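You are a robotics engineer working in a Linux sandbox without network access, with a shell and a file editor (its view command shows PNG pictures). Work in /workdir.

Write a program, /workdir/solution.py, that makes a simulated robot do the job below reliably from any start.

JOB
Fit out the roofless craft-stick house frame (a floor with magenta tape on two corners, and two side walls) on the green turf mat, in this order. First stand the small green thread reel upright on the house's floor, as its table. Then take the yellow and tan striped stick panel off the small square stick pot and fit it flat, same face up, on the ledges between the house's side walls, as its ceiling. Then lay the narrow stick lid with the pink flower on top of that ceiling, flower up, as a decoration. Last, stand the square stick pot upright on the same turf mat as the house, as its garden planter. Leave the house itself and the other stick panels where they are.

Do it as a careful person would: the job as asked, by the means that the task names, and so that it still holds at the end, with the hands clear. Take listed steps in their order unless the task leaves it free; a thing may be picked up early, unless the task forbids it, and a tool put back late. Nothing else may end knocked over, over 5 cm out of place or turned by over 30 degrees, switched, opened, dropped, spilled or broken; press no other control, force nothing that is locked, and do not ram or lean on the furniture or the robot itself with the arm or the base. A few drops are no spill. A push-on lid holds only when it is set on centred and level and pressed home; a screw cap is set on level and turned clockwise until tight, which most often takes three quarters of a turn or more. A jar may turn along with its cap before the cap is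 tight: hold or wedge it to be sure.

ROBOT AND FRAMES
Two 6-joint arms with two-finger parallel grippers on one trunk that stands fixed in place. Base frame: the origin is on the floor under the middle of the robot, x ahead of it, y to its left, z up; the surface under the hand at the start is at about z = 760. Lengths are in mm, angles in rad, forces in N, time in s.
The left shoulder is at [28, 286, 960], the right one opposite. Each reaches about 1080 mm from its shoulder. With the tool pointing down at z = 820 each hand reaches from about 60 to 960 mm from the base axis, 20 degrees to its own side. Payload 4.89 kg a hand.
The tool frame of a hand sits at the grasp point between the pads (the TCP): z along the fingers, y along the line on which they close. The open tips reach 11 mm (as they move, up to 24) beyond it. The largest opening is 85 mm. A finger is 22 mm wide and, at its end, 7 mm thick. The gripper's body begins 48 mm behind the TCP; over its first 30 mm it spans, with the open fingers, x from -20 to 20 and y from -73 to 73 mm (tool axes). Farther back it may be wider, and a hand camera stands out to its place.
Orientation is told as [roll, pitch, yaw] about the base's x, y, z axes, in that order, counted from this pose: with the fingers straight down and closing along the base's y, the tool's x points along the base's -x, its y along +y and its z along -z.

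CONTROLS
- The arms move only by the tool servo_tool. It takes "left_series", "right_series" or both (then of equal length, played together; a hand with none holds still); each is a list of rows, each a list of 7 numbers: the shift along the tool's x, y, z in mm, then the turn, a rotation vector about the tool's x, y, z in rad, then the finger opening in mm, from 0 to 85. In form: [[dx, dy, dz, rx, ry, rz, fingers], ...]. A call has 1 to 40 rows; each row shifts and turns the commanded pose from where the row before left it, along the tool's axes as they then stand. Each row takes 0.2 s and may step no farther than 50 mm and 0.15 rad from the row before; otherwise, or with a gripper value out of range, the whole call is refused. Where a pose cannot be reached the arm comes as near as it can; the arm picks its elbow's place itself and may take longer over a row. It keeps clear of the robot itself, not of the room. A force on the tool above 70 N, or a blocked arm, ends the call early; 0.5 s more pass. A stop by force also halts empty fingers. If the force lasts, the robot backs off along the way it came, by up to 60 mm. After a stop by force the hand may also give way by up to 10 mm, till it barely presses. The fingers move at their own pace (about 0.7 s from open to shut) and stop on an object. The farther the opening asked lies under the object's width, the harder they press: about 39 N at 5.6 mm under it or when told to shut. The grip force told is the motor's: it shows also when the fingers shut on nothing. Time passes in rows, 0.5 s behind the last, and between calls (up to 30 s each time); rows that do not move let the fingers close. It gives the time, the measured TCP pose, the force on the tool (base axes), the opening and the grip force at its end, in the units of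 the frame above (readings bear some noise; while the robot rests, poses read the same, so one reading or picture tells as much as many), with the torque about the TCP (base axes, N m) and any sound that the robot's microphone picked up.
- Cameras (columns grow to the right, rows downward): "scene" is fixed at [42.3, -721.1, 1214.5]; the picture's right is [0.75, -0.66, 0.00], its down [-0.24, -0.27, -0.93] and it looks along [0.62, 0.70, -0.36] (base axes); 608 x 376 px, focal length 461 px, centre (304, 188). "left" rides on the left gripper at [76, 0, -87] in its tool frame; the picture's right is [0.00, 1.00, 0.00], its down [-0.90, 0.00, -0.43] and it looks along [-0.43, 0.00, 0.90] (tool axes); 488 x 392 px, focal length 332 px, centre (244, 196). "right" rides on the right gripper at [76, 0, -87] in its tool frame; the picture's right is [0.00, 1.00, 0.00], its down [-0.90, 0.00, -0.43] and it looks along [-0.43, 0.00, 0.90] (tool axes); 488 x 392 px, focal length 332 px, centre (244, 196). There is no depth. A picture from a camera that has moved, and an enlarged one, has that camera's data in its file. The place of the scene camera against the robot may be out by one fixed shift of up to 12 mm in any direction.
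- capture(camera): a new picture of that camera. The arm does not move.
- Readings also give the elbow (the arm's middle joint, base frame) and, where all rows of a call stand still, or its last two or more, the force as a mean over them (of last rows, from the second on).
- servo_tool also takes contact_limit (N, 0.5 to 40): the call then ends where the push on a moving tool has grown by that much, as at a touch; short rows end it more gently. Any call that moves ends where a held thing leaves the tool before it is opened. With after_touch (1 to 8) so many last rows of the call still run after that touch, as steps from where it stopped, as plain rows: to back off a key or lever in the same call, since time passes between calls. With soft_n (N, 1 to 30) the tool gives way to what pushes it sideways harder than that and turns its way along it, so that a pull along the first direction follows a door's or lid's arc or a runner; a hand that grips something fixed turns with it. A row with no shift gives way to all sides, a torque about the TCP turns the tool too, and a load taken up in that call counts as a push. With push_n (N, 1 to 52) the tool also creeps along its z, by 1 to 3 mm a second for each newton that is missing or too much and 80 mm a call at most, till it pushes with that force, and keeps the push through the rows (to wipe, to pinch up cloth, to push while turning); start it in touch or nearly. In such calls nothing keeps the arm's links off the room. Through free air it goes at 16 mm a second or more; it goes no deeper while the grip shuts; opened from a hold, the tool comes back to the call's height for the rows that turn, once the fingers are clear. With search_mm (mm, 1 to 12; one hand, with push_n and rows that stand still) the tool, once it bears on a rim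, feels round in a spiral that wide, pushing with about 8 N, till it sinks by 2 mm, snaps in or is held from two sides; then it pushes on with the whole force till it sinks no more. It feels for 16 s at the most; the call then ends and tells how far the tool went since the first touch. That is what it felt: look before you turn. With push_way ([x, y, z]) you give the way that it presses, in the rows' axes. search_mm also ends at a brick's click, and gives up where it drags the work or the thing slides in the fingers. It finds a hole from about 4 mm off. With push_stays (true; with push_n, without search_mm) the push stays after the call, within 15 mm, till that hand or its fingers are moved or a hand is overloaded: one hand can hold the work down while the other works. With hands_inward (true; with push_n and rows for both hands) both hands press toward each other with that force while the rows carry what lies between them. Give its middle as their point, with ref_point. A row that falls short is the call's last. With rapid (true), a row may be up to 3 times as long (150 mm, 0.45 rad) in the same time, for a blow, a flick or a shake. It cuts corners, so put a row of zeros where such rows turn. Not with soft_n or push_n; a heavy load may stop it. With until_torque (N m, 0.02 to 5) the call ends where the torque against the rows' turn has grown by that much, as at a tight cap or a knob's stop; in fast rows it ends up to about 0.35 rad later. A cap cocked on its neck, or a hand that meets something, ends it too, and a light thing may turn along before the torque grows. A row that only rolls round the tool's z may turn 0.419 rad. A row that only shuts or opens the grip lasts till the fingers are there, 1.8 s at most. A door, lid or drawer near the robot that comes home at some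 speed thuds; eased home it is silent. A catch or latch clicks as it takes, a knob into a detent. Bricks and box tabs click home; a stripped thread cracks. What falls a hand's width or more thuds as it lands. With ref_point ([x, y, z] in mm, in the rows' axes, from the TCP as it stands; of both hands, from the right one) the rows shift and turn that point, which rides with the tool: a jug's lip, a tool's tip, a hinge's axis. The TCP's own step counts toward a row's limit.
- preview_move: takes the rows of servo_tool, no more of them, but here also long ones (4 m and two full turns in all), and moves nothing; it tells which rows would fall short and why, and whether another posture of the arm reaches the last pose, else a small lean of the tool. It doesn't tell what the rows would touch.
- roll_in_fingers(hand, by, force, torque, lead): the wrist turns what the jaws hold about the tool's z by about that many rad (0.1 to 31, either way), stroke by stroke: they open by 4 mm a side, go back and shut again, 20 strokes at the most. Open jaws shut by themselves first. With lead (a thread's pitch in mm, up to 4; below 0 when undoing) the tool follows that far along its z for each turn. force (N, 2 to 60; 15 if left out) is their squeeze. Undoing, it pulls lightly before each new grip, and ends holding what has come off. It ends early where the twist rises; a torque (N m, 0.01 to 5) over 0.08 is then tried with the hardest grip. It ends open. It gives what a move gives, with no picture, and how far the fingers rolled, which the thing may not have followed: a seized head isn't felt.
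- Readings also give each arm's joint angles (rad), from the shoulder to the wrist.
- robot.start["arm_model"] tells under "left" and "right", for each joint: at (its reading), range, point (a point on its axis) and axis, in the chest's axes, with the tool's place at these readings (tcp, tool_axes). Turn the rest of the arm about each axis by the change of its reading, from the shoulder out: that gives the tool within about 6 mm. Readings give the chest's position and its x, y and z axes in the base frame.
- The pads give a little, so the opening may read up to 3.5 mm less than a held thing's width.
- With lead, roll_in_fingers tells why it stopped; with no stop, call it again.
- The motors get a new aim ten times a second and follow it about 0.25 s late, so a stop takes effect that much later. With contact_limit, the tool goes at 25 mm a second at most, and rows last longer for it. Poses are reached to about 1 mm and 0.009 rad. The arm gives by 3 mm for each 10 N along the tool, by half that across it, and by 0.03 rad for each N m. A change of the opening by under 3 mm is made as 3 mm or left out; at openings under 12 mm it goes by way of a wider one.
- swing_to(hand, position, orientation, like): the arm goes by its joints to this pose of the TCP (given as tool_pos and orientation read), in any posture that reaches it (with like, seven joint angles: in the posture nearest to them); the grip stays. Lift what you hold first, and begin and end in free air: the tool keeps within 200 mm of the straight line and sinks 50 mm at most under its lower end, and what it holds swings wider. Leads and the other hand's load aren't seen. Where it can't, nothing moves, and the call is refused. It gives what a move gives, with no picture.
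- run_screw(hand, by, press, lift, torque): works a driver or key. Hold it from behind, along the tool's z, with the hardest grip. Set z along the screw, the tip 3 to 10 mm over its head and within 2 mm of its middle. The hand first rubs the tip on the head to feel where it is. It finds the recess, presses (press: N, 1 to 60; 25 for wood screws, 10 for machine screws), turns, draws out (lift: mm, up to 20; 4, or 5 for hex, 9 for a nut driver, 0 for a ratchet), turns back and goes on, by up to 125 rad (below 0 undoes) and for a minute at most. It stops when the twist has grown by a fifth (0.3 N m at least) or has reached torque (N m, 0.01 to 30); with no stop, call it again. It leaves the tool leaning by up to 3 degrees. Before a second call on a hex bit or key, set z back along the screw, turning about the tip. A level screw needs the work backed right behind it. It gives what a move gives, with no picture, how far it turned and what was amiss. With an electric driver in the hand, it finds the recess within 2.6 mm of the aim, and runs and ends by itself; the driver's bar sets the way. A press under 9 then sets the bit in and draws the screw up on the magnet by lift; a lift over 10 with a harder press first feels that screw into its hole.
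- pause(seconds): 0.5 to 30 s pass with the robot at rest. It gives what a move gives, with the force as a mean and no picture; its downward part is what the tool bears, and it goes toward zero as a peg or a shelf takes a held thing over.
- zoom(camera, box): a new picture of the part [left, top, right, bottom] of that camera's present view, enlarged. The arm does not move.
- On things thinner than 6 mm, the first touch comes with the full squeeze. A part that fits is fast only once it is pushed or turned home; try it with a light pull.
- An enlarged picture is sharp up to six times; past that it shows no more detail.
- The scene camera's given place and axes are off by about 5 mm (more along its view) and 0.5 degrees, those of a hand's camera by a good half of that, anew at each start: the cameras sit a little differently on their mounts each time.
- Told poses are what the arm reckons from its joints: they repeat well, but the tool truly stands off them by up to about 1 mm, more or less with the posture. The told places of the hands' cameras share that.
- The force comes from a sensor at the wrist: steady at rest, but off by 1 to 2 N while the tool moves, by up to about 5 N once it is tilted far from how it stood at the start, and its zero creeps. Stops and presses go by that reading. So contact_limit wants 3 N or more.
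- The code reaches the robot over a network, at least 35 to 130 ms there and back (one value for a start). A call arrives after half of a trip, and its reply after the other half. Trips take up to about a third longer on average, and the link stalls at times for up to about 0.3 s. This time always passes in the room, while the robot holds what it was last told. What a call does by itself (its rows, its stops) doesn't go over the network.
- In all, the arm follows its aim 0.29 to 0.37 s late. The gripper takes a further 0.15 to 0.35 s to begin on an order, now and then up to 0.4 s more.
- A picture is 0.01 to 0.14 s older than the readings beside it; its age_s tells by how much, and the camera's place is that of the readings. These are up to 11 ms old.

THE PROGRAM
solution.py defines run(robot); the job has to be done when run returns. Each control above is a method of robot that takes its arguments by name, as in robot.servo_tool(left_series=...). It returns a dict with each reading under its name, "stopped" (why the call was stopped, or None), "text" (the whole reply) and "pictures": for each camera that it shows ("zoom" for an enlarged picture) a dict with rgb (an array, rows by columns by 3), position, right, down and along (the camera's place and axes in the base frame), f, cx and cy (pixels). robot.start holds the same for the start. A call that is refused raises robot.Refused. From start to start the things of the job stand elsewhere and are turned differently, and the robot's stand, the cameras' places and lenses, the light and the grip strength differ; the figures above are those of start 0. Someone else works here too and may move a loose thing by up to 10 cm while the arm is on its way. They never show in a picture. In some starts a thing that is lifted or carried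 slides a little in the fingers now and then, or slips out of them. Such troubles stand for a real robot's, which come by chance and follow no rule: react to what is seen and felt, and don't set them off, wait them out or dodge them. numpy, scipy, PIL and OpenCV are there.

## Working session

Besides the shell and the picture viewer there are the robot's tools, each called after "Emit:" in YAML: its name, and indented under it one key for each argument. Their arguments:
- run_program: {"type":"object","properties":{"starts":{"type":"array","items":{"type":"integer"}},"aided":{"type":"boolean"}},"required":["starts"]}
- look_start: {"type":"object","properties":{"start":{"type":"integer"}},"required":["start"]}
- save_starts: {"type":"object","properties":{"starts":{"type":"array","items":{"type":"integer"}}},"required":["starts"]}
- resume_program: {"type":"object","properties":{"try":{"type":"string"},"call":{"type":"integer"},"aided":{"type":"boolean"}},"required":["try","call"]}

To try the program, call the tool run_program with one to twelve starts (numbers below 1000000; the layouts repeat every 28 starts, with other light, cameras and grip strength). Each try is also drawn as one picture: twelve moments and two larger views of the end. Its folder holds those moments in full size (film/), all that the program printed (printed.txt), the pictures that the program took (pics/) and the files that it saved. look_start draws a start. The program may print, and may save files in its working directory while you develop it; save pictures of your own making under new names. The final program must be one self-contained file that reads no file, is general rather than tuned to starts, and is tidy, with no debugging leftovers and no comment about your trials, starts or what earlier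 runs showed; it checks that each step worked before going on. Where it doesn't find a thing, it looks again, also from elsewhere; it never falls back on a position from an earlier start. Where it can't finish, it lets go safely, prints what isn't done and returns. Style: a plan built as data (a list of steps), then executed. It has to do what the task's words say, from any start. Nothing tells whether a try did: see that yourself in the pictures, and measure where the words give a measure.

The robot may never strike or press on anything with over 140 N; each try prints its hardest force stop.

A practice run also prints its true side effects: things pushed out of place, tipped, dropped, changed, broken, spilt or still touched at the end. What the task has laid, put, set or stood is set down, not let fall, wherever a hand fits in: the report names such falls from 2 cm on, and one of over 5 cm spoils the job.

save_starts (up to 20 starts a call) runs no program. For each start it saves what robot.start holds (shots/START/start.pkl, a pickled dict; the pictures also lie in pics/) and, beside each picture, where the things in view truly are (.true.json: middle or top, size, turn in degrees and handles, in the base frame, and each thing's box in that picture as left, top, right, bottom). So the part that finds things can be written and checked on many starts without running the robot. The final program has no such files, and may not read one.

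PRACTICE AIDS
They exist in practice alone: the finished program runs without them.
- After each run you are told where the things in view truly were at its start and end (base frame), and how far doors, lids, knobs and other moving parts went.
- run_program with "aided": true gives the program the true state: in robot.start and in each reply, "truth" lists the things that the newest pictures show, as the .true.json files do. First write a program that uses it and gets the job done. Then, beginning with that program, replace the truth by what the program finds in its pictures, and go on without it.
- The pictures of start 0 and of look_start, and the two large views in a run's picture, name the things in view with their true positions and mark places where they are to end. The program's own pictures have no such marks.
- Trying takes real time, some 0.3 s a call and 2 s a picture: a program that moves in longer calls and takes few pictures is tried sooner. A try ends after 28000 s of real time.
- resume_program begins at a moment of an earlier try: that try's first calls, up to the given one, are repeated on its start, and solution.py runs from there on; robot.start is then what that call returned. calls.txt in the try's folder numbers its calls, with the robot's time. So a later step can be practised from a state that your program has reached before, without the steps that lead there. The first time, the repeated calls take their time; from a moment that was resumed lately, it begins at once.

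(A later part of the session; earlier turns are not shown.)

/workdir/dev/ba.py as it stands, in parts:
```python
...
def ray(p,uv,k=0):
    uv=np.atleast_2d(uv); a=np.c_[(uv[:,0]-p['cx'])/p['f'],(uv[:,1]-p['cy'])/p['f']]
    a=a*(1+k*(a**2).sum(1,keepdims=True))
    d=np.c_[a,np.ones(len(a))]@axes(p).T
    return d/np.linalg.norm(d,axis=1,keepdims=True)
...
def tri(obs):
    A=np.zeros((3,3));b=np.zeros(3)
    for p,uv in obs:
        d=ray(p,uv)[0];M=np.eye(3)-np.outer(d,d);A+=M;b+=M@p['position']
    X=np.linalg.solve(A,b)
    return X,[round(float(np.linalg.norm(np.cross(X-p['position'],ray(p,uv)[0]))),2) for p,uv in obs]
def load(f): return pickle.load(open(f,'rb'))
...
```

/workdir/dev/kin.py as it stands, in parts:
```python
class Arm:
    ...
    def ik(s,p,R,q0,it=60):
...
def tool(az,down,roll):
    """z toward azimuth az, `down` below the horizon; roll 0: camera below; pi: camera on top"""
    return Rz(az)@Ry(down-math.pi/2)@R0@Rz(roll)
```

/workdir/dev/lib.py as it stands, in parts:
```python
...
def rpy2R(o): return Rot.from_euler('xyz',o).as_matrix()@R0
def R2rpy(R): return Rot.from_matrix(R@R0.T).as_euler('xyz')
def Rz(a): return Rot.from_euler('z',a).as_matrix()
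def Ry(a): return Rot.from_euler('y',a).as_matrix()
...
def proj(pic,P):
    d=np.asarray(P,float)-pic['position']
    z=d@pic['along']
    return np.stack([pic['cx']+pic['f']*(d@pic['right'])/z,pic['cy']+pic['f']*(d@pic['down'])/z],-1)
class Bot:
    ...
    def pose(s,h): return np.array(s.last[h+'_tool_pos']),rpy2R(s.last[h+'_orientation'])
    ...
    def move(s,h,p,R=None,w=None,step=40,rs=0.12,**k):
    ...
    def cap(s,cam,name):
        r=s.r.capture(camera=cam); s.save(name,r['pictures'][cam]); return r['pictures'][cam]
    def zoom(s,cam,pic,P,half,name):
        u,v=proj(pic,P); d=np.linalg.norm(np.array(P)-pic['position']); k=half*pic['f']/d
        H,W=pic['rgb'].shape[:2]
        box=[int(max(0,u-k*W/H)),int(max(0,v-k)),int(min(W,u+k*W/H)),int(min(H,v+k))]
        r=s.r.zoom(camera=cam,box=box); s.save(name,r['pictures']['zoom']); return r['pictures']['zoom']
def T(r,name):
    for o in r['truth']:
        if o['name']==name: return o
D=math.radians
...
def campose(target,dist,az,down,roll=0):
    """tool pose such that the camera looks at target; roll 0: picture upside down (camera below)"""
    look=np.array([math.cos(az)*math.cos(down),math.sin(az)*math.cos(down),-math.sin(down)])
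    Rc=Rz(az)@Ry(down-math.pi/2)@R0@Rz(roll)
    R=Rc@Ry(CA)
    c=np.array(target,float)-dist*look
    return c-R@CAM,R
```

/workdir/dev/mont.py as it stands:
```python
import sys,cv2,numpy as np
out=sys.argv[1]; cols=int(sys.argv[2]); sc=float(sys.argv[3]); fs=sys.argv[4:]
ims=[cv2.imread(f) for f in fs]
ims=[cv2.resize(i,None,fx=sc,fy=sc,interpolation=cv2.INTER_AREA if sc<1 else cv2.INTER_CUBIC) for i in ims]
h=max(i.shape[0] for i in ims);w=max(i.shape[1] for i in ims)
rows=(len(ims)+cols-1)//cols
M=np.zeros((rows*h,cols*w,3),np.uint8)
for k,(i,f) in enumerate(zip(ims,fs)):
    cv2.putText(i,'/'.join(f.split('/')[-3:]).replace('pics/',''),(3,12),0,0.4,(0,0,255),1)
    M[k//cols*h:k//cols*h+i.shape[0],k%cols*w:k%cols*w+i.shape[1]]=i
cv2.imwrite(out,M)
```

```bash
cd /workdir; cat > dev/t2.py <<'E'
__name__='x'
exec(open('dev/ba.py').read())
R='runs/004_start0/'
P=lambda n:load(R+n+'.pkl')
H=np.array([845,-12,0.]);Rh=Rz(D(4.3))
def m(name,*o):
    X,e=tri([(P(n),np.array(uv)/.95) for n,uv in o]); print(name,(Rh.T@(X-H)).round(1),e)
m('blob fr',('h1_z1',(216,242)),('h2_z1',(221,258)),('h3_z1',(231,254)))
m('blob fl',('h1_z2',(279,235)),('h2_z2',(271,254)),('h3_z2',(257,253)))
m('blob br',('h1_z3',(220,230)),('h2_z3',(224,250)),('h3_z3',(227,264)))
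m('blob bl',('h1_z4',(294,222)),('h2_z4',(288,250)),('h3_z4',(275,266)))
m('wall top front inner r',('h1_z1',(246,190)),('h2_z1',(241,190)),('h3_z1',(238,189)))
m('wall top front inner l',('h1_z2',(249,183)),('h2_z2',(247,186)),('h3_z2',(248,189)))
for n,uv,z in(('h1_z1',(298,240),928),('h1_z1',(316,370),928),('h1_z1',(258,240),928),('h1_z2',(198,240),928),('h1_z2',(178,370),928),('h1_z2',(240,240),928),('h1_z3',(300,150),928),('h1_z4',(225,150),928),
  ('h1_z1',(418,77),857),('h1_z1',(418,36),857),('h1_z1',(356,77),857),('h1_z2',(69,73),857),('h1_z2',(70,30),857),('h1_z2',(132,73),857)):
    p=P(n);d=ray(p,np.array(uv)/.95)[0];X=p['position']+d*(z-p['position'][2])/d[2];print(n,uv,(Rh.T@(X-H)).round(1))
E
python3 dev/t2.py
```

```text
blob fr [-51.6 -56.9 938.4] [0.38, 0.23, 0.42]
blob fl [-52.   60.3 938.4] [0.1, 0.26, 0.2]
blob br [ 52.7 -56.7 939.2] [0.4, 0.2, 0.42]
blob bl [ 51.8  60.7 939.9] [0.29, 0.31, 0.48]
wall top front inner r [-55.2 -54.7 930. ] [0.51, 0.13, 0.62]
wall top front inner l [-55.6  57.9 930.1] [0.1, 0.15, 0.06]
h1_z1 (298, 240) [-47.5 -48.7 928. ]
h1_z1 (316, 370) [-28.5 -48.4 928. ]
h1_z1 (258, 240) [-47.5 -54.  928. ]
h1_z2 (198, 240) [-47.1  52.9 928. ]
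h1_z2 (178, 370) [-28.1  52.3 928. ]
h1_z2 (240, 240) [-47.1  58.4 928. ]
h1_z3 (300, 150) [ 49.5 -47.7 928. ]
h1_z4 (225, 150) [ 50.4  54.2 928. ]
h1_z1 (418, 77) [-48.5 -41.8 857. ]
h1_z1 (418, 36) [-55.4 -41.3 857. ]
h1_z1 (356, 77) [-48.6 -52.2 857. ]
h1_z2 (69, 73) [-48.8  45.5 857. ]
h1_z2 (70, 30) [-56.   45.2 857. ]
h1_z2 (132, 73) [-48.8  56.1 857. ]
```

```bash
cd /workdir; cat > dev/p3.py <<'E'
def run(robot):
    b=Bot(robot); arms={h:Arm(robot.start,h) for h in('left','right')}
    P=np.array([552,130,807.])
    R=tool(0,D(40),math.pi); p=np.array([450,130,1000.])
    q=arms['left'].ik(p,R,[.3,.4,0,1.5,-.2,-1.57,0]); print(q)
    b.last=robot.swing_to(hand='left',position=list(p),orientation=list(R2rpy(R)),like=list(q)); print(b.last['text'])
    b.cap('left','a0')
    for roll in(math.pi/2,): print('cam dir',tool(0,D(12),roll)[:,0])
    R=tool(0,D(12),math.pi/2)
    if R[1,0]<0: R=tool(0,D(12),-math.pi/2)
    tip=np.array([514,130,823.8]); tcp=tip-24*R[:,2]
    b.move('left',tcp+[-60,0,60],R,54)
    for i in range(3):
        b.last=robot.pause(seconds=0.5); print(b.last['left_tool_pos'],b.last['left_orientation'],b.last['left_force'])
    b.move('left',tcp+[-35,0,0],R,54,step=20)
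    for i in range(2):
        b.last=robot.servo_tool(left_series=[[0,0,0,0,0,0,54]]); print(b.last['left_tool_pos'],b.last['left_orientation'],b.last['left_force'])
    b.move('left',tcp,R,54,step=10)
    sc=b.cap('scene','s0'); b.zoom('scene',sc,tcp+[-40,0,0],110,'s0z'); b.cap('left','l0')
    b.last=robot.servo_tool(left_series=[[0,0,0,0,0,0,w] for w in(46,38,30,22,14,0)]); b.w['left']=0; print(b.last['text'])
    b.zoom('scene',sc,tcp+[-40,0,0],110,'s1z'); b.cap('left','l1'); print(T(b.r.capture(camera='scene'),'striped stick panel'))
    b.move('left',tcp+[0,0,30],R,step=10)
    u=Rz(D(4.3))[:,0]; H=np.array([845,-12,931.])
    R2=Rz(D(4.3))@Ry(-D(12))@R
    b.move('left',H-u*(38+24+130)+[0,0,15],R2,step=25)
    b.zoom('scene',sc,H-u*100,130,'s2z'); print(T(b.r.capture(camera='scene'),'striped stick panel'),b.last['left_tool_pos'],b.last['left_orientation'])
    b.cap('left','l2')
    for down in(70,):
        p,Ro=campose(H-u*30,240,D(35),D(down),math.pi)
        q=arms['right'].ik(p,Ro,[.3,.8,0,1.,2.5,1.57,3]); print(p,q)
        p,Ro=campose(H-u*30,240,D(50),D(down),math.pi)
        q=arms['right'].ik(p,Ro,[.3,.8,0,1.,2.5,1.57,3]); print(p,q)
        b.last=robot.swing_to(hand='right',position=list(p),orientation=list(R2rpy(Ro)),like=list(q)); print(b.last['text'])
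        pic=b.cap('right','r0'); b.zoom('right',pic,H-u*60,120,'r0z')
    b.move('left',H-u*(38+24)+[0,0,15],R2,step=10)
    b.zoom('right',pic,H,85,'r1z');b.zoom('scene',sc,H-u*60,130,'s3z'); print(T(b.r.capture(camera='scene'),'striped stick panel'),b.last['left_tool_pos'],b.last['left_orientation'])
    b.move('left',H-u*(38+24)+[0,0,-5],R2,step=2,contact_limit=3)
    print(b.last['text'])
    b.zoom('right',pic,H,85,'r2z');print(T(b.r.capture(camera='scene'),'striped stick panel'))
    b.last=robot.servo_tool(left_series=[[0,0,0,0,0,0,w] for w in(14,14)]); b.w['left']=14
    b.move('left',b.pose('left')[0]-u*60,step=10)
    b.zoom('right',pic,H,85,'r3z');b.zoom('scene',sc,H,90,'s4z');r=b.r.capture(camera='right');print(T(r,'striped stick panel'),T(r,'stick house frame'))
E
cat dev/lib.py dev/kin.py dev/p3.py > solution.py
```

```text
(no output)
```

Emit:
run_program:
  starts: [0]
  aided: true

```text
start 0: the program ran to its end; ended at 38 s after 37 calls; force stops 0; side effects: none; picture: runs/005_start0/film.png
truly, at the start (base frame, mm): green thread reel middle [475.0, -159.0, 770.0], turned 108.0 degrees; house frame floor top [845.0, -12.0, 857.0], turned -86.0 degrees; striped stick panel middle [552.0, 130.0, 807.0], turned -90.0 degrees; house frame ledges top [845.0, -12.0, 928.0], turned -86.0 degrees; flower lid middle [361.0, -237.0, 773.0], turned 131.0 degrees; top of the striped panel top [552.0, 130.0, 809.0], turned -90.0 degrees; square stick pot middle [551.0, 130.0, 783.0], turned -90.0 degrees; green turf mat middle [828.0, -37.0, 833.0], turned -90.0 degrees; roof panel middle [922.0, -241.0, 895.0], turned -109.0 degrees; white tape liner middle [735.0, -343.0, 832.0], its own corners [[741.0, -319.0, 831.0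], [699.0, -392.0, 829.0], [718.0, -377.0, 831.0], [777.0, -305.0, 837.0]], 100% lying open; white tape liner middle [787.0, -268.0, 838.0], its own corners [[787.0, -234.0, 837.0], [770.0, -296.0, 836.0], [792.0, -279.0, 838.0], [793.0, -232.0, 838.0]], 100% lying open; white tape liner middle [771.0, -309.0, 834.0], its own corners [[741.0, -272.0, 834.0], [791.0, -351.0, 830.0], [801.0, -346.0, 833.0], [764.0, -284.0, 839.0]], 100% lying open; craft stick middle [805.0, -252.0, 840.0], turned -168.0 degrees; craft stick middle [802.0, -241.0, 838.0], turned -81.0 degrees; craft stick middle [795.0, -291.0, 831.0], turned -40.0 degrees; craft stick middle [818.0, -263.0, 838.0], turned -137.0 degrees
truly, at the end (base frame, mm): green thread reel middle [475.0, -159.0, 770.0], turned 108.0 degrees; house frame floor top [845.0, -12.0, 857.0], turned -86.0 degrees; striped stick panel middle [848.0, -12.0, 930.0], turned -86.0 degrees; house frame ledges top [845.0, -12.0, 928.0], turned -86.0 degrees; flower lid middle [361.0, -237.0, 773.0], turned 131.0 degrees; top of the striped panel top [848.0, -12.0, 932.0], turned -86.0 degrees; square stick pot middle [551.0, 130.0, 783.0], turned -90.0 degrees; green turf mat middle [828.0, -37.0, 833.0], turned -90.0 degrees; roof panel middle [922.0, -241.0, 895.0], turned -109.0 degrees; wood chip middle [710.0, -70.0, 838.0], turned -115.0 degrees; stick house frame middle [845.0, -12.0, 915.0], turned -86.0 degrees; wood chip middle [800.0, -110.0, 838.0], turned -15.0 degrees; wide tape roll middle [835.0, -153.0, 865.0], turned -90.0 degrees; craft stick middle [835.0, -138.0, 838.0], turned -131.0 degrees; craft stick middle [810.0, -164.0, 841.0], turned -132.0 degrees; skewer panel middle [847.0, 107.0, 840.0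], turned -83.0 degrees
tool_pos: [768.0, -70.0, 1041.5]
right_orientation: [0.002, 0.796, -2.271]
right_force: [1.5, 0.9, -0.9]
right_torque: [-0.01, 0.11, 0.07]
right_width: 85.2
right_grasp_force: 0.1
right_joint angles: [0.138, 0.48, 0.0, 1.587, 2.717, 1.072, 2.58]
right_elbow: [254.0, -385.6, 1336.9]
chest position: [0.0, -0.2, 960.0]
chest axes: [[1.0, 0.0, 0.0], [0.0, 1.0, 0.0], [0.0, 0.0, 1.0]]
left -> [783. -17. 946.] err [0.3 0.  0.7] 0.004 q [0.553, 0.827, 0.0, 1.286, 0.546, -2.197, 1.571] F [3.3, 4.9, -8.1] w 2.0 t 31.6
{'name': 'striped stick panel', 'centre': [848.0, -12.0, 945.0], 'size': [110.0, 114.0, 4.0], 'yaw': -86.0, 'tilt': 0, 'foot_top_z': [943.0, 948.0]} [783.5, -16.6, 946.7] [1.574, -0.002, -1.496]
STOP stopped in row 11 (left hand): the force on the tool changed by as much as was asked; the commanded pose now lies on the row's line, as far along as the tool got
left -> [783. -17. 926.] err [0.4 0.1 4.9] 0.006 q [0.553, 0.846, 0.0, 1.293, 0.576, -2.197, 1.569] F [3.7, 5.2, -6.4] w 2.0 t 34.5
time_s: 34.5
left_tool_pos: [783.6, -16.5, 930.9]
left_orientation: [1.576, -0.002, -1.496]
left_force: [3.7, 5.2, -6.4]
left_torque: [0.17, -1.18, -0.53]
left_width: 2.0
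left_grasp_force: 32.5
left_joint angles: [0.553, 0.846, 0.0, 1.293, 0.576, -2.197, 1.569]
left_elbow: [326.8, 247.0, 1241.0]
right_tool_pos: [768.0, -70.1, 1041.5]
right_orientation: [0.002, 0.796, -2.269]
right_force: [1.6, 0.9, -1.2]
right_torque: [0.02, 0.11, 0.07]
right_width: 85.2
right_grasp_force: 0.1
right_joint angles: [0.138, 0.48, 0.0, 1.587, 2.716, 1.072, 2.578]
right_elbow: [254.0, -385.6, 1336.9]
left joints allow a turn about the tool's z of: [4.538, -1.396]
chest position: [0.0, -0.2, 960.0]
chest axes: [[1.0, 0.0, 0.0], [0.0, 1.0, 0.0], [0.0, 0.0, 1.0]]
stopped in row 11 (left hand): the force on the tool changed by as much as was asked; the commanded pose now lies on the row's line, as far along as the tool got
{'name': 'striped stick panel', 'centre': [848.0, -12.0, 930.0], 'size': [110.0, 114.0, 4.0], 'yaw': -86.0, 'tilt': 0, 'foot_top_z': [928.0, 932.0]}
left -> [724. -21. 931.] err [ 0.3 -0.3  0.9] 0.0 q [0.611, 0.768, 0.0, 1.445, 0.649, -2.257, 1.567] F [4.1, 4.8, -7.6] w 13.9 t 38.0
{'name': 'striped stick panel', 'centre': [848.0, -12.0, 930.0], 'size': [110.0, 114.0, 4.0], 'yaw': -86.0, 'tilt': 0, 'foot_top_z': [928.0, 932.0]} {'name': 'stick house frame', 'centre': [845.0, -12.0, 915.0], 'size': [129.0, 120.0, 156.0], 'yaw': -86.0, 'tilt': 0, 'foot_top_z': [837.0, 993.0]}
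```

```bash
cd /workdir; R=runs/005_start0; grep -v -E '^(right_|chest|left_elbow|left_torque)' $R/printed.txt | cut -c1-230 | head -60; python3 dev/mont.py view/a.png 4 0.78 $R/{s0z,s1z,s2z,s3z,a0,l0,l1,r0,r0z,r1z,r3z,s4z}.png
```

```text
[ 0.56866959  0.09334308  0.          1.8887045  -0.37221975 -1.99616752
  0.38984012]
time_s: 4.9
left_tool_pos: [450.1, 130.1, 1000.1]
left_orientation: [0.003, 0.873, 3.141]
left_force: [3.0, 1.4, -4.4]
left_width: 85.2
left_grasp_force: 0.1
left_joint angles: [0.567, 0.093, 0.0, 1.89, -0.37, -1.991, 0.387]
cam dir [-4.61656692e-17  1.00000000e+00 -2.17192398e-16]
left -> [431. 130. 889.] err [0.2 0.5 0.2] 0.002 q [0.707, 0.267, 0.0, 2.325, 0.747, -2.26, 1.747] F [4.3, 3.9, -7.0] w 54.4 t 8.4
[430.7, 130.4, 888.8] [1.36, 0.002, -1.569] [3.9, 4.0, -6.8]
[430.7, 130.4, 888.8] [1.36, 0.002, -1.569] [4.0, 3.8, -6.9]
[430.7, 130.3, 888.8] [1.36, 0.002, -1.569] [3.9, 3.6, -6.8]
left -> [456. 130. 829.] err [ 0.4 -0.2  0.3] 0.005 q [0.654, 0.456, 0.0, 2.314, 0.935, -2.211, 1.73] F [3.4, 3.8, -7.2] w 54.4 t 13.0
[455.7, 129.8, 829.2] [1.36, 0.002, -1.569] [3.5, 3.8, -7.0]
[455.7, 129.8, 829.2] [1.36, 0.002, -1.569] [3.4, 3.7, -6.8]
left -> [491. 130. 829.] err [-0.5 -0.3 -0.4] 0.009 q [0.59, 0.482, 0.0, 2.269, 0.934, -2.149, 1.712] F [3.4, 4.0, -6.9] w 54.4 t 16.2
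time_s: 20.1
left_tool_pos: [490.0, 129.8, 828.5]
left_orientation: [1.365, -0.006, -1.567]
left_force: [3.5, 4.0, -6.9]
left_mean force: [3.41, 4.04, -6.94]
left_width: 2.0
left_grasp_force: 32.6
left_joint angles: [0.59, 0.48, 0.0, 2.269, 0.932, -2.149, 1.712]
left joints allow a turn about the tool's z of: [4.712, -1.222]
{'name': 'striped stick panel', 'centre': [553.0, 130.0, 814.0], 'size': [110.0, 114.0, 4.0], 'yaw': -90.0, 'tilt': 12, 'foot_top_z': [800.0, 828.0]}
left -> [491. 130. 859.] err [-0.3 -0.1 -0.5] 0.006 q [0.585, 0.393, 0.0, 2.262, 0.833, -2.135, 1.707] F [3.9, 3.8, -7.5] w 2.0 t 21.7
left -> [654. -26. 946.] err [ 0.2 -0.5  0.2] 0.004 q [0.691, 0.668, 0.0, 1.583, 0.679, -2.335, 1.569] F [3.6, 5.1, -7.9] w 2.0 t 24.4
{'name': 'striped stick panel', 'centre': [718.0, -22.0, 945.0], 'size': [110.0, 114.0, 4.0], 'yaw': -86.0, 'tilt': 0, 'foot_top_z': [942.0, 947.0]} [653.7, -26.9, 946.2] [1.569, 0.003, -1.496]
[ 755.15209832  -56.21444343 1041.35063826] [0.22607756 0.45902822 0.         1.64387907 2.86038586 1.29941118
 2.86542307]
[ 768.0556059   -70.29615094 1041.35063826] [0.13688643 0.48044438 0.         1.58581519 2.7137233  1.07096713
 2.57670965]
time_s: 28.2
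left_tool_pos: [653.7, -26.5, 946.2]
left_orientation: [1.569, 0.003, -1.498]
left_force: [3.4, 4.8, -8.1]
left_width: 2.0
left_grasp_force: 32.6
left_joint angles: [0.689, 0.668, 0.0, 1.585, 0.679, -2.335, 1.569]
left -> [783. -17. 946.] err [0.3 0.  0.7] 0.004 q [0.553, 0.827, 0.0, 1.286, 0.546, -2.197, 1.571] F [3.3, 4.9, -8.1] w 2.0 t 31.6
{'name': 'striped stick panel', 'centre': [848.0, -12.0, 945.0], 'size': [110.0, 114.0, 4.0], 'yaw': -86.0, 'tilt': 0, 'foot_top_z': [943.0, 948.0]} [783.5, -16.6, 946.7] [1.574, -0.002, -1.496]
STOP stopped in row 11 (left hand): the force on the tool changed by as much as was asked; the commanded pose now lies on the row's line, as far along as the tool got
left -> [783. -17. 926.] err [0.4 0.1 4.9] 0.006 q [0.553, 0.846, 0.0, 1.293, 0.576, -2.197, 1.569] F [3.7, 5.2, -6.4] w 2.0 t 34.5
time_s: 34.5
left_tool_pos: [783.6, -16.5, 930.9]
left_orientation: [1.576, -0.002, -1.496]
left_force: [3.7, 5.2, -6.4]
left_width: 2.0
left_grasp_force: 32.5
left_joint angles: [0.553, 0.846, 0.0, 1.293, 0.576, -2.197, 1.569]
left joints allow a turn about the tool's z of: [4.538, -1.396]
stopped in row 11 (left hand): the force on the tool changed by as much as was asked; the commanded pose now lies on the row's line, as far along as the tool got
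{'name': 'striped stick panel', 'centre': [848.0, -12.0, 930.0], 'size': [110.0, 114.0, 4.0], 'yaw': -86.0, 'tilt': 0, 'foot_top_z': [928.0, 932.0]}
left -> [724. -21. 931.] err [ 0.3 -0.3  0.9] 0.0 q [0.611, 0.768, 0.0, 1.445, 0.649, -2.257, 1.567] F [4.1, 4.8, -7.6] w 13.9 t 38.0
{'name': 'striped stick panel', 'centre': [848.0, -12.0, 930.0], 'size': [110.0, 114.0, 4.0], 'yaw': -86.0, 'tilt': 0, 'foot_top_z': [928.0, 932.0]} {'name': 'stick house frame', 'centre': [845.0, -12.0, 915.0], 'size': [129.0, 12
```

View /workdir/view/a.png

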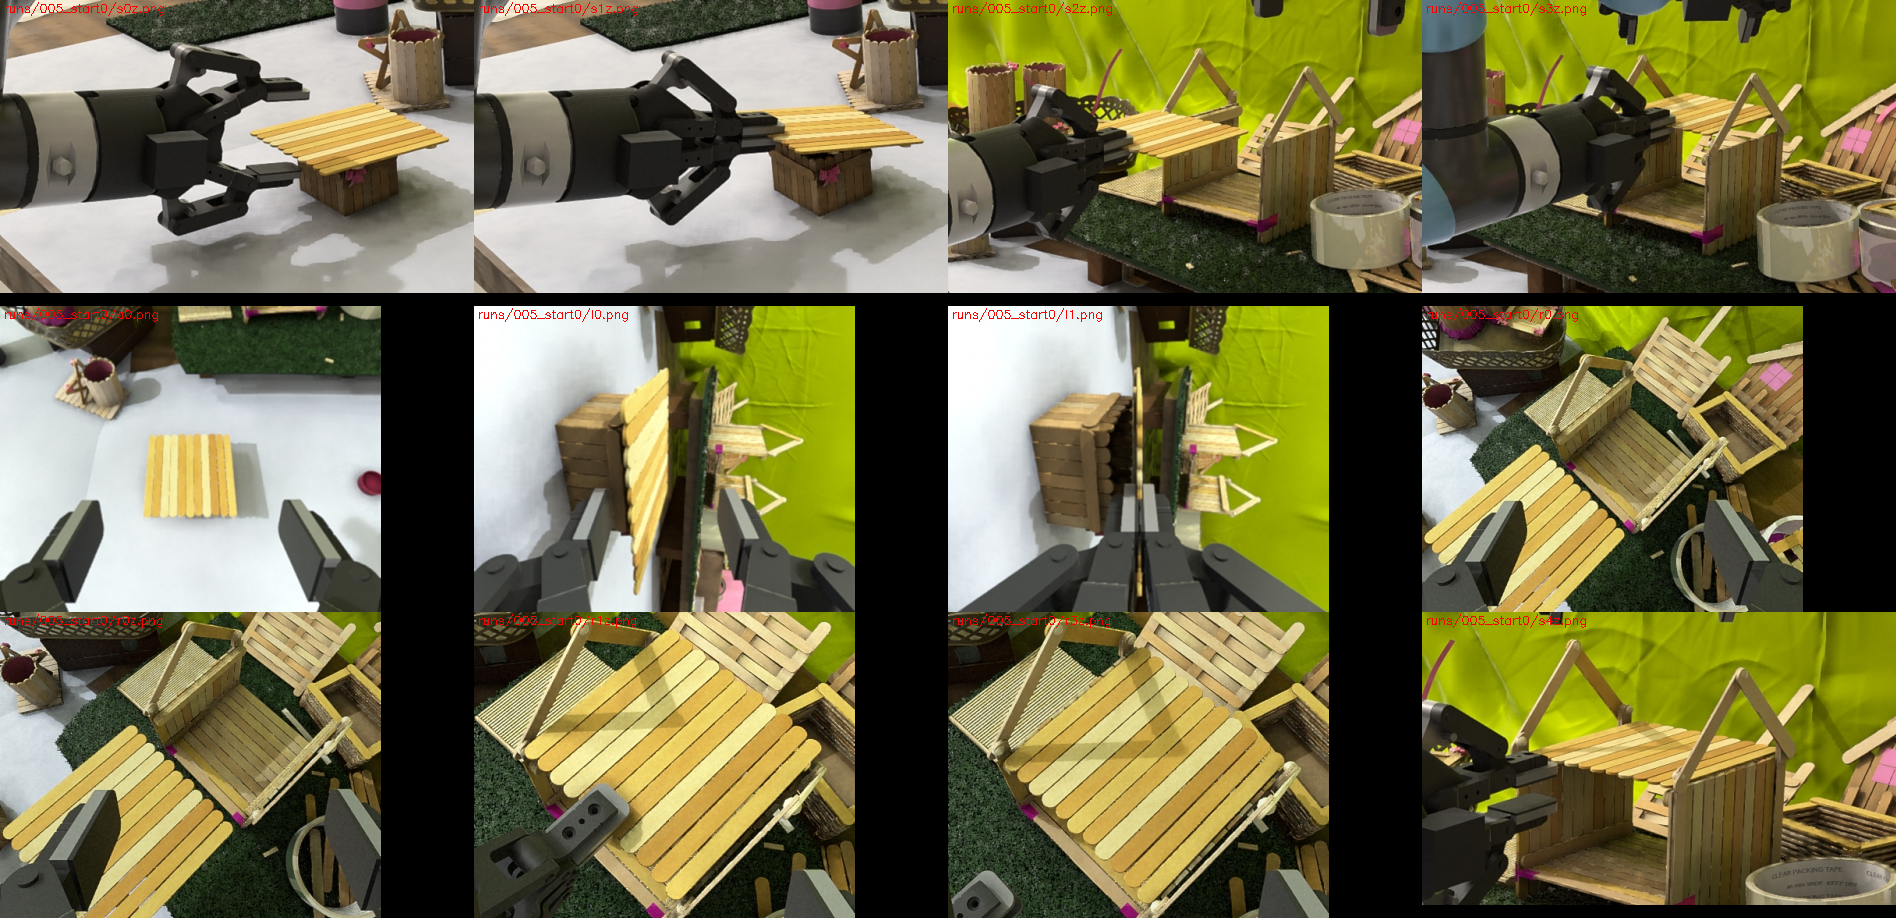

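```bash
cd /workdir; cat > dev/t3.py <<'E'
__name__='x'
exec(open('dev/ba.py').read())
R='runs/004_start0/'
def rect(p,o,yaw,z,hx,hy,s):
    xs=np.arange(-hx,hx,1/s)+.5/s;ys=-(np.arange(-hy,hy,1/s)+.5/s)
    X,Y=np.meshgrid(xs,ys);Q=np.stack([X,Y,0*X],-1)@Rz(yaw).T+[o[0],o[1],z]
    uv=(proj(p,Q)-.5).astype(np.float32)
    im=cv2.remap(p['rgb'][...,::-1].copy(),uv[...,0],uv[...,1],cv2.INTER_CUBIC)
    for x in range(-hx+10,hx,10):
        for y in range(-hy+10,hy,10): cv2.drawMarker(im,(int((x+hx)*s),int((hy-y)*s)),(255,0,0) if x or y else (0,0,255),0,5)
    return im
rows=[]
for z in(762,770,781):
    rows.append(np.hstack([rect(load(R+n+'.pkl'),[361,-237],D(131),z,60,40,5) for n in('l0_z0','l1_z0','l2_z0')]))
cv2.imwrite('view/a.png',np.vstack(rows))
# finger positions over starts
rows=[]
for s in range(12):
    st=load(f'shots/{s}/start.pkl')
    for h in('left','right'):
        p=st['pictures'][h]; t=np.array(st[h+'_tool_pos']);Rt=rpy2R(st[h+'_orientation'])
        im=cv2.resize(p['rgb'][...,::-1],None,fx=2,fy=2,interpolation=cv2.INTER_CUBIC)
        if s<4: print(h,(Rt.T@(p['position']-t)).round(2),(Rt.T@p['along']).round(4),p['f'],p['rgb'].shape,st[h+'_width'])
        for sy in(-1,1):
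            for x in(-11,11):
                for y in(42.6,49.6):
                    uv=proj(p,t+Rt@[x,sy*y,11]); cv2.circle(im,tuple(int(2*a) for a in uv),2,(0,0,255),-1)
        rows.append(np.hstack([im[460:640,160:330],im[460:640,650:820]]))
cv2.imwrite('view/b.png',np.vstack([np.hstack(rows[i:i+4]) for i in range(0,24,4)]))
E
python3 dev/t3.py
```

```text
left [ 77.   -0.8 -87.1] [-0.432  0.     0.902] 331.9 (392, 488, 3) 85.2
right [ 76.03  -0.3  -85.75] [-0.431  0.001  0.902] 331.9 (392, 488, 3) 85.2
left [ 76.2  -1.7 -87.4] [-0.43  -0.001  0.903] 331.9 (392, 488, 3) 85.3
right [ 76.    0.2 -85.7] [-0.43  -0.     0.903] 331.9 (392, 488, 3) 85.3
left [ 76.23  -1.4  -87.55] [-0.429 -0.001  0.903] 331.9 (392, 488, 3) 85.1
right [ 76.1   0.  -85.5] [-0.43  -0.001  0.903] 331.9 (392, 488, 3) 85.1
left [ 76.   -1.3 -87.1] [-0.429  0.     0.903] 331.9 (392, 488, 3) 85.1
right [ 76.1   0.2 -85.7] [-0.429  0.     0.903] 331.9 (392, 488, 3) 85.1
```

View /workdir/view/a.png

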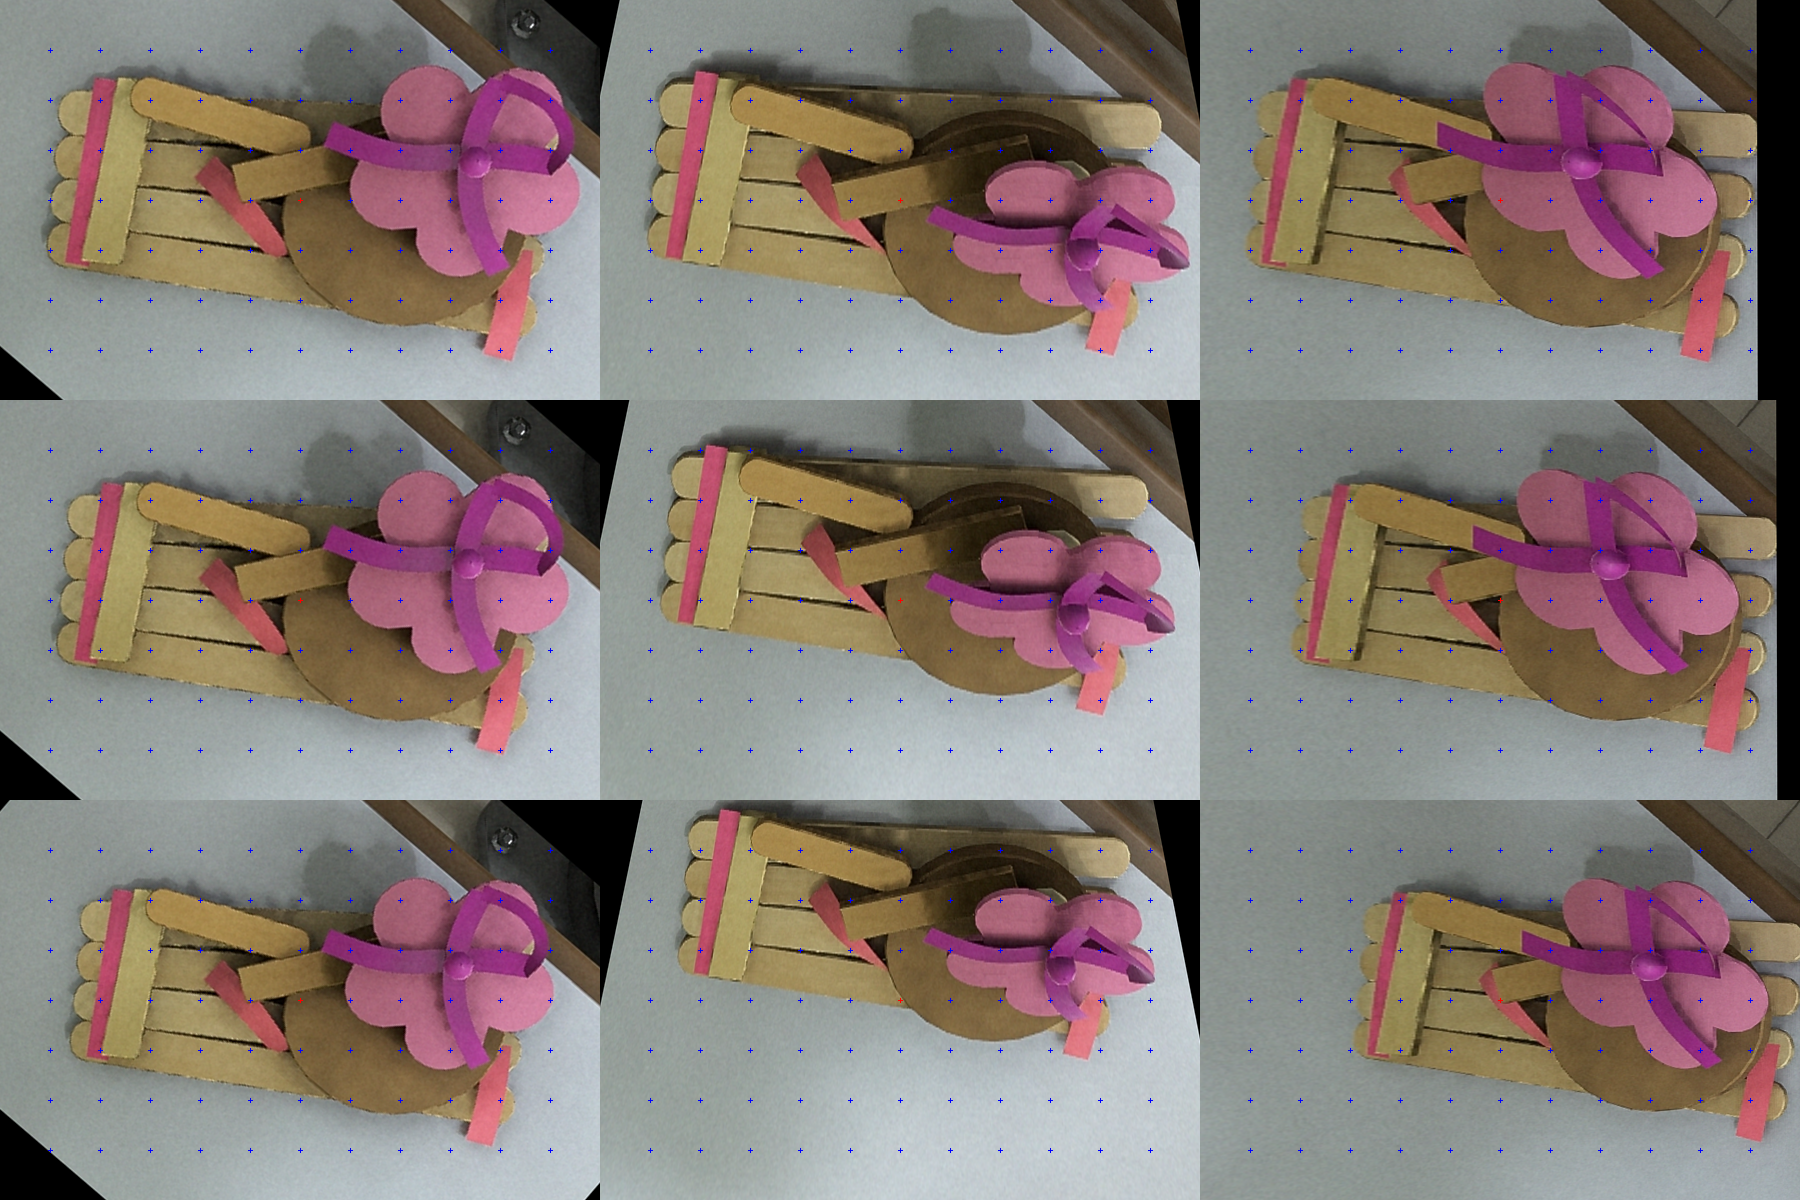

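View /workdir/view/b.png

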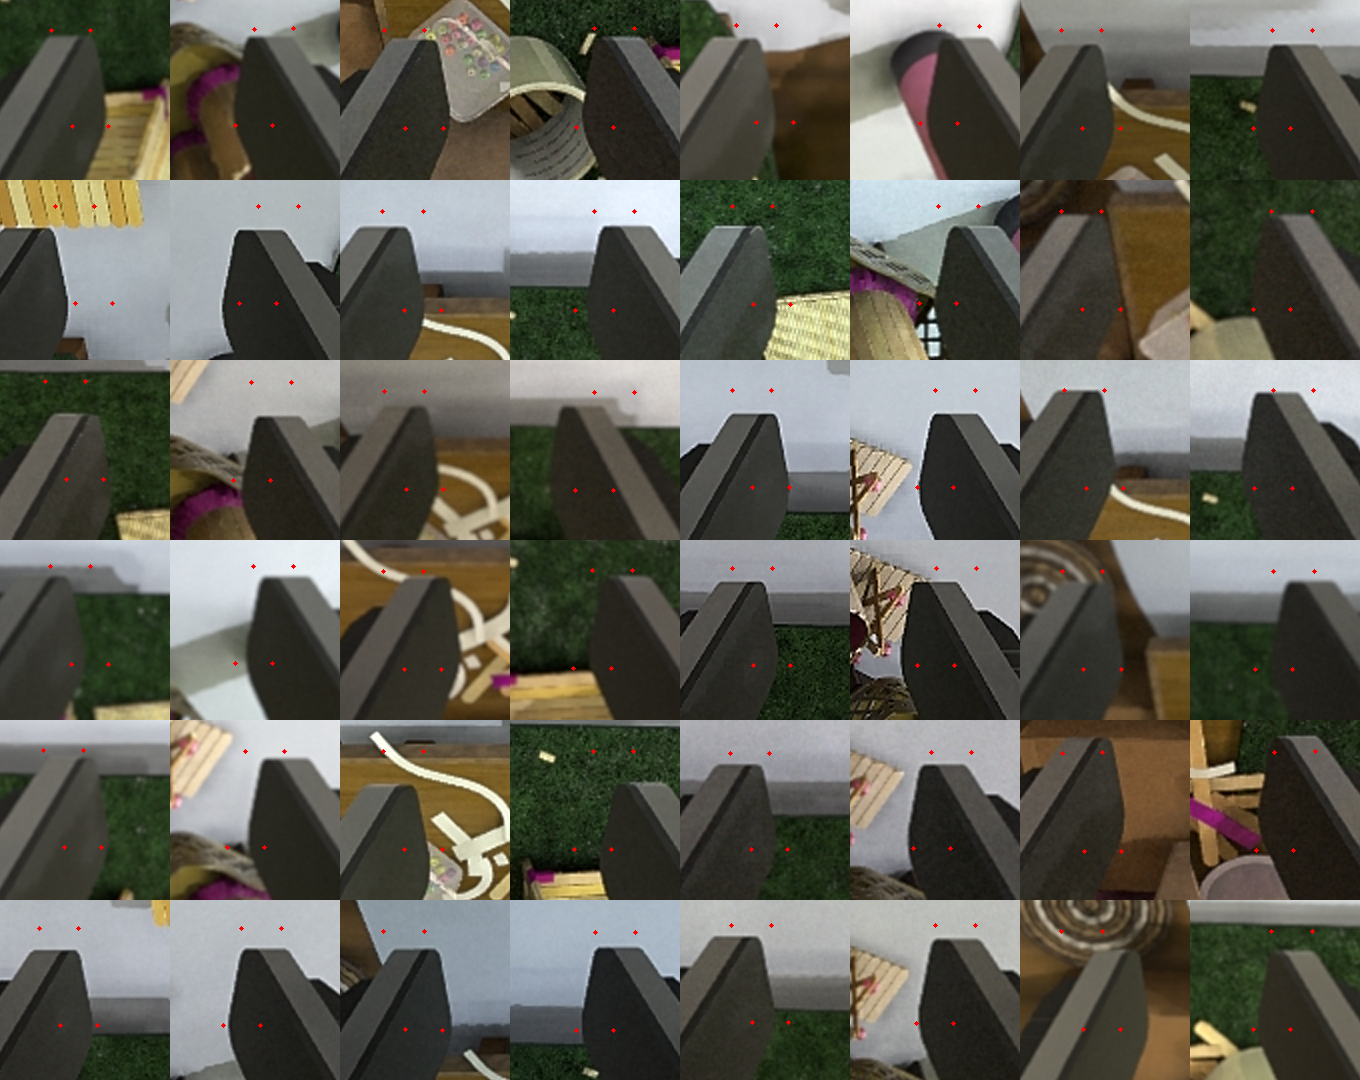

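```bash
cd /workdir; cat > dev/p4.py <<'E'
def ext(w): return 11+math.sqrt(57.5**2-(w/2-5.7)**2)-44.0
def run(robot):
    b=Bot(robot); arms={h:Arm(robot.start,h) for h in('left','right')}
    sc=robot.start['pictures']['scene']
    tr=lambda n:print('   TRUE',T(b.r.capture(camera='scene'),n))
    rng=np.random.default_rng(0)
    p,R=b.pose('right')
    for i in range(14):
        d=rng.normal(size=3)*(8 if i<7 else .7); rv=rng.normal(size=3)*(.02 if i<7 else .004)
        p=p+R@d;R=R@Rot.from_rotvec(rv).as_matrix()
        b.last=robot.servo_tool(right_series=[[*d,*rv,85]])
        q,Q=b.pose('right'); print((R.T@(q-p)).round(1),(Rot.from_matrix(R.T@Q).as_rotvec()*1000).round(0))
    def swing(h,p,R,q0):
        q=arms[h].ik(np.array(p,float),R,q0); print(q)
        b.last=robot.swing_to(hand=h,position=list(p),orientation=list(R2rpy(R)),like=list(q))
    # lid
    yaw=D(131); c=np.array([361,-237,760.])+Rz(yaw)@[-38,4,0]
    t=D(60); R=tool(yaw-D(4.6),t,math.pi)
    low=lambda w: ext(w)*R[:,2]-11*R[:,0]
    swing('right',c-low(52)+[0,0,100],R,[.3,.2,0,2.,2.,1.57,1])
    b.cap('right','l0')
    b.move('right',c-low(52)+[0,0,8],R,52); b.cap('right','l1')
    b.move('right',c-low(52)+[0,0,-5],R,52,step=2,contact_limit=3)
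    print('tip z',(b.pose('right')[0]+low(52)).round(1))
    b.move('right',b.pose('right')[0]+[0,0,(ext(36)-ext(52))*math.sin(t)+.8],R)
    b.last=robot.servo_tool(right_series=[[0,0,0,0,0,0,w] for w in(44,36,0,0)]); b.w['right']=0
    print('tip z',(b.pose('right')[0]+low(36)).round(1),b.last['right_width'],b.last['right_grasp_force'],b.last['right_force'])
    b.zoom('scene',sc,c,70,'s0'); b.cap('right','l2'); tr('flower lid')
    b.move('right',b.pose('right')[0]+[0,0,60],R); b.zoom('scene',sc,c+[0,0,60],70,'s1'); b.cap('right','l3'); tr('flower lid')
    b.last=robot.pause(seconds=20); tr('flower lid')
    b.move('right',b.pose('right')[0]+[0,0,-55],R);b.move('right',b.pose('right')[0]+[0,0,-10],R,step=2,contact_limit=3)
    b.move('right',b.pose('right')[0],R,52);b.move('right',b.pose('right')[0]+[0,0,250],R,52); tr('flower lid')
    b.move('right',b.pose('right')[0]+[0,-150,0],R,52)
    # reel
    c=np.array([475,-159,760.]); t=D(25); R=tool(D(-35),t,math.pi)
    g=c+[0,0,15.5]-(ext(32)-8)*R[:,2]
    swing('left',g+[0,0,150],R,[.3,.4,0,1.5,-.2,-1.57,0])
    b.move('left',g-40*R[:,2]+[0,0,20],R,60); b.cap('left','r0')
    b.move('left',g,R,60,step=10); b.zoom('scene',sc,c,110,'s2')
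    b.last=robot.servo_tool(left_series=[[0,0,0,0,0,0,w] for w in(44,36,0,0)]); b.w['left']=0
    print(b.last['left_width'],b.last['left_grasp_force'],b.last['left_force']); tr('green thread reel'); b.cap('left','r1')
    b.move('left',g+[0,0,130],R); tr('green thread reel')
    u=Rz(D(4.3))[:,0]; H=np.array([845,-12,857.]); R=tool(D(4.3),t,math.pi)
    g=H-u*20+[0,0,15.5]-(ext(32)-8)*R[:,2]
    b.move('left',g-u*120+[0,0,30],R);tr('green thread reel'); b.cap('left','r2')
    b.move('left',g+[0,0,8],R,step=10); b.cap('left','r3')
    b.move('left',g+[0,0,-5],R,step=2,contact_limit=3);tr('green thread reel')
    b.move('left',b.pose('left')[0],R,39);pic=b.cap('left','r4'); b.zoom('scene',sc,H,110,'s3')
    b.move('left',b.pose('left')[0]-60*R[:,2],R,step=10);tr('green thread reel');print(T(b.r.capture(camera='left'),'stick house frame'))
    b.move('left',b.pose('left')[0]+[-60,0,100],R);b.cap('left','r5')
E
cat dev/lib.py dev/kin.py dev/p4.py > solution.py
```

```text
(no output)
```

Emit:
run_program:
  starts: [0]
  aided: true

```text
start 0: the program ran to its end; ended at 75 s after 61 calls; force stops 0; side effects: none; picture: runs/006_start0/film.png
truly, at the start (base frame, mm): green thread reel middle [475.0, -159.0, 770.0], turned 108.0 degrees; house frame floor top [845.0, -12.0, 857.0], turned -86.0 degrees; striped stick panel middle [552.0, 130.0, 807.0], turned -90.0 degrees; house frame ledges top [845.0, -12.0, 928.0], turned -86.0 degrees; flower lid middle [361.0, -237.0, 773.0], turned 131.0 degrees; top of the striped panel top [552.0, 130.0, 809.0], turned -90.0 degrees; square stick pot middle [551.0, 130.0, 783.0], turned -90.0 degrees; green turf mat middle [828.0, -37.0, 833.0], turned -90.0 degrees; roof panel middle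 [922.0, -241.0, 895.0], turned -109.0 degrees; white tape liner middle [735.0, -343.0, 832.0], its own corners [[741.0, -319.0, 831.0], [699.0, -392.0, 829.0], [718.0, -377.0, 831.0], [777.0, -305.0, 837.0]], 100% lying open; white tape liner middle [787.0, -268.0, 838.0], its own corners [[787.0, -234.0, 837.0], [770.0, -296.0, 836.0], [792.0, -279.0, 838.0], [793.0, -232.0, 838.0]], 100% lying open; white tape liner middle [771.0, -309.0, 834.0], its own corners [[741.0, -272.0, 834.0], [791.0, -351.0, 830.0], [801.0, -346.0, 833.0], [764.0, -284.0, 839.0]], 100% lying open; craft stick middle [805.0, -252.0, 840.0], turned -168.0 degrees; craft stick middle [802.0, -241.0, 838.0], turned -81.0 degrees; craft stick middle [795.0, -291.0, 831.0], turned -40.0 degrees; craft stick middle [818.0, -263.0, 838.0], turned -137.0 degrees
truly, at the end (base frame, mm): green thread reel middle [825.0, -14.0, 867.0], turned 147.0 degrees; house frame floor top [845.0, -12.0, 857.0], turned -86.0 degrees; striped stick panel middle [552.0, 130.0, 807.0], turned -90.0 degrees; house frame ledges top [845.0, -12.0, 928.0], turned -86.0 degrees; flower lid middle [363.0, -234.0, 773.0], turned 133.0 degrees; top of the striped panel top [552.0, 130.0, 809.0], turned -90.0 degrees; square stick pot middle [551.0, 130.0, 783.0], turned -90.0 degrees; green turf mat middle [828.0, -37.0, 833.0], turned -90.0 degrees; roof panel middle [922.0, -241.0, 895.0], turned -109.0 degrees; wood chip middle [710.0, -70.0, 838.0], turned -115.0 degrees; stick house frame middle [845.0, -12.0, 915.0], turned -86.0 degrees; wood chip middle [800.0, -110.0, 838.0], turned -15.0 degrees; wide tape roll middle [835.0, -153.0, 865.0], turned -90.0 degrees; craft stick middle [810.0, -164.0, 841.0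], turned -132.0 degrees; craft stick middle [835.0, -138.0, 838.0], turned -131.0 degrees; skewer panel middle [847.0, 107.0, 840.0], turned -83.0 degrees
04, 0.0, 1.984, 1.283, 1.391, 0.318] F [-0.4, 0.7, 1.0] w 52.0 t 51.4
[ 0.83225158  0.47385463  0.          1.67305151  0.1302233  -1.77110103
  0.09483875]
left -> [ 434. -130.  819.] err [-0.3  1.1 -0.4] 0.003 q [0.85, 0.595, 0.0, 1.852, 0.426, -1.785, 0.099] F [3.0, 1.1, -7.7] w 60.4 t 57.2
left -> [ 463. -151.  782.] err [ 0.5 -0.1  0.5] 0.01 q [0.836, 0.716, 0.0, 1.747, 0.442, -1.78, 0.098] F [2.7, 1.1, -7.6] w 60.4 t 59.2
31.6 38.6 [2.6, 1.1, -7.8]
   TRUE {'name': 'green thread reel', 'centre': [475.0, -159.0, 770.0], 'size': [32.0, 32.0, 20.0], 'yaw': 108.0, 'tilt': 0, 'foot_top_z': [760.0, 780.0]}
left -> [ 463. -151.  912.] err [-0.   0.6 -0.4] 0.008 q [0.829, 0.499, 0.0, 1.693, 0.173, -1.765, 0.099] F [2.9, 0.8, -8.1] w 31.6 t 63.0
   TRUE {'name': 'green thread reel', 'centre': [475.0, -158.0, 899.0], 'size': [32.0, 32.0, 20.0], 'yaw': 108.0, 'tilt': 1, 'foot_top_z': [889.0, 909.0]}
left -> [691. -24. 909.] err [ 0.1 -0.2  1.6] 0.011 q [0.623, 0.778, 0.0, 1.229, -0.098, -2.196, 0.333] F [3.2, 2.8, -5.8] w 31.6 t 65.1
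   TRUE {'name': 'green thread reel', 'centre': [706.0, -23.0, 898.0], 'size': [32.0, 32.0, 20.0], 'yaw': 147.0, 'tilt': 1, 'foot_top_z': [888.0, 909.0]}
left -> [811. -15. 887.] err [-0.7 -0.8 -0.8] 0.003 q [0.51, 1.002, 0.0, 0.862, -0.218, -2.093, 0.274] F [3.1, 3.0, -5.8] w 31.6 t 68.5
STOP stopped in row 7 (left hand): the force on the tool changed by as much as was asked; the commanded pose now lies on the row's line, as far along as the tool got
left -> [811. -15. 874.] err [-0.4 -0.4  5.3] 0.002 q [0.51, 1.007, 0.0, 0.869, -0.204, -2.093, 0.272] F [3.4, 2.9, -3.3] w 31.6 t 70.4
   TRUE {'name': 'green thread reel', 'centre': [825.0, -14.0, 867.0], 'size': [32.0, 32.0, 20.0], 'yaw': 147.0, 'tilt': 0, 'foot_top_z': [857.0, 877.0]}
left -> [811. -15. 879.] err [0. 0. 0.] 0.002 q [0.51, 1.007, 0.0, 0.869, -0.204, -2.093, 0.272] F [3.5, 2.7, -5.2] w 39.3 t 72.0
left -> [756. -19. 905.] err [ 0.3  0.6 -0.3] 0.009 q [0.557, 0.887, 0.0, 1.031, -0.183, -2.136, 0.307] F [3.5, 2.5, -5.7] w 39.3 t 74.0
   TRUE {'name': 'green thread reel', 'centre': [825.0, -14.0, 867.0], 'size': [32.0, 32.0, 20.0], 'yaw': 147.0, 'tilt': 0, 'foot_top_z': [857.0, 877.0]}
{'name': 'stick house frame', 'centre': [845.0, -12.0, 915.0], 'size': [129.0, 120.0, 156.0], 'yaw': -86.0, 'tilt': 0, 'foot_top_z': [837.0, 993.0]}
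left -> [ 697.  -18. 1004.] err [-0.2 -1.   0.5] 0.003 q [0.611, 0.702, 0.0, 1.107, -0.304, -2.185, 0.33] F [3.2, 2.9, -5.7] w 39.3 t 75.4
```

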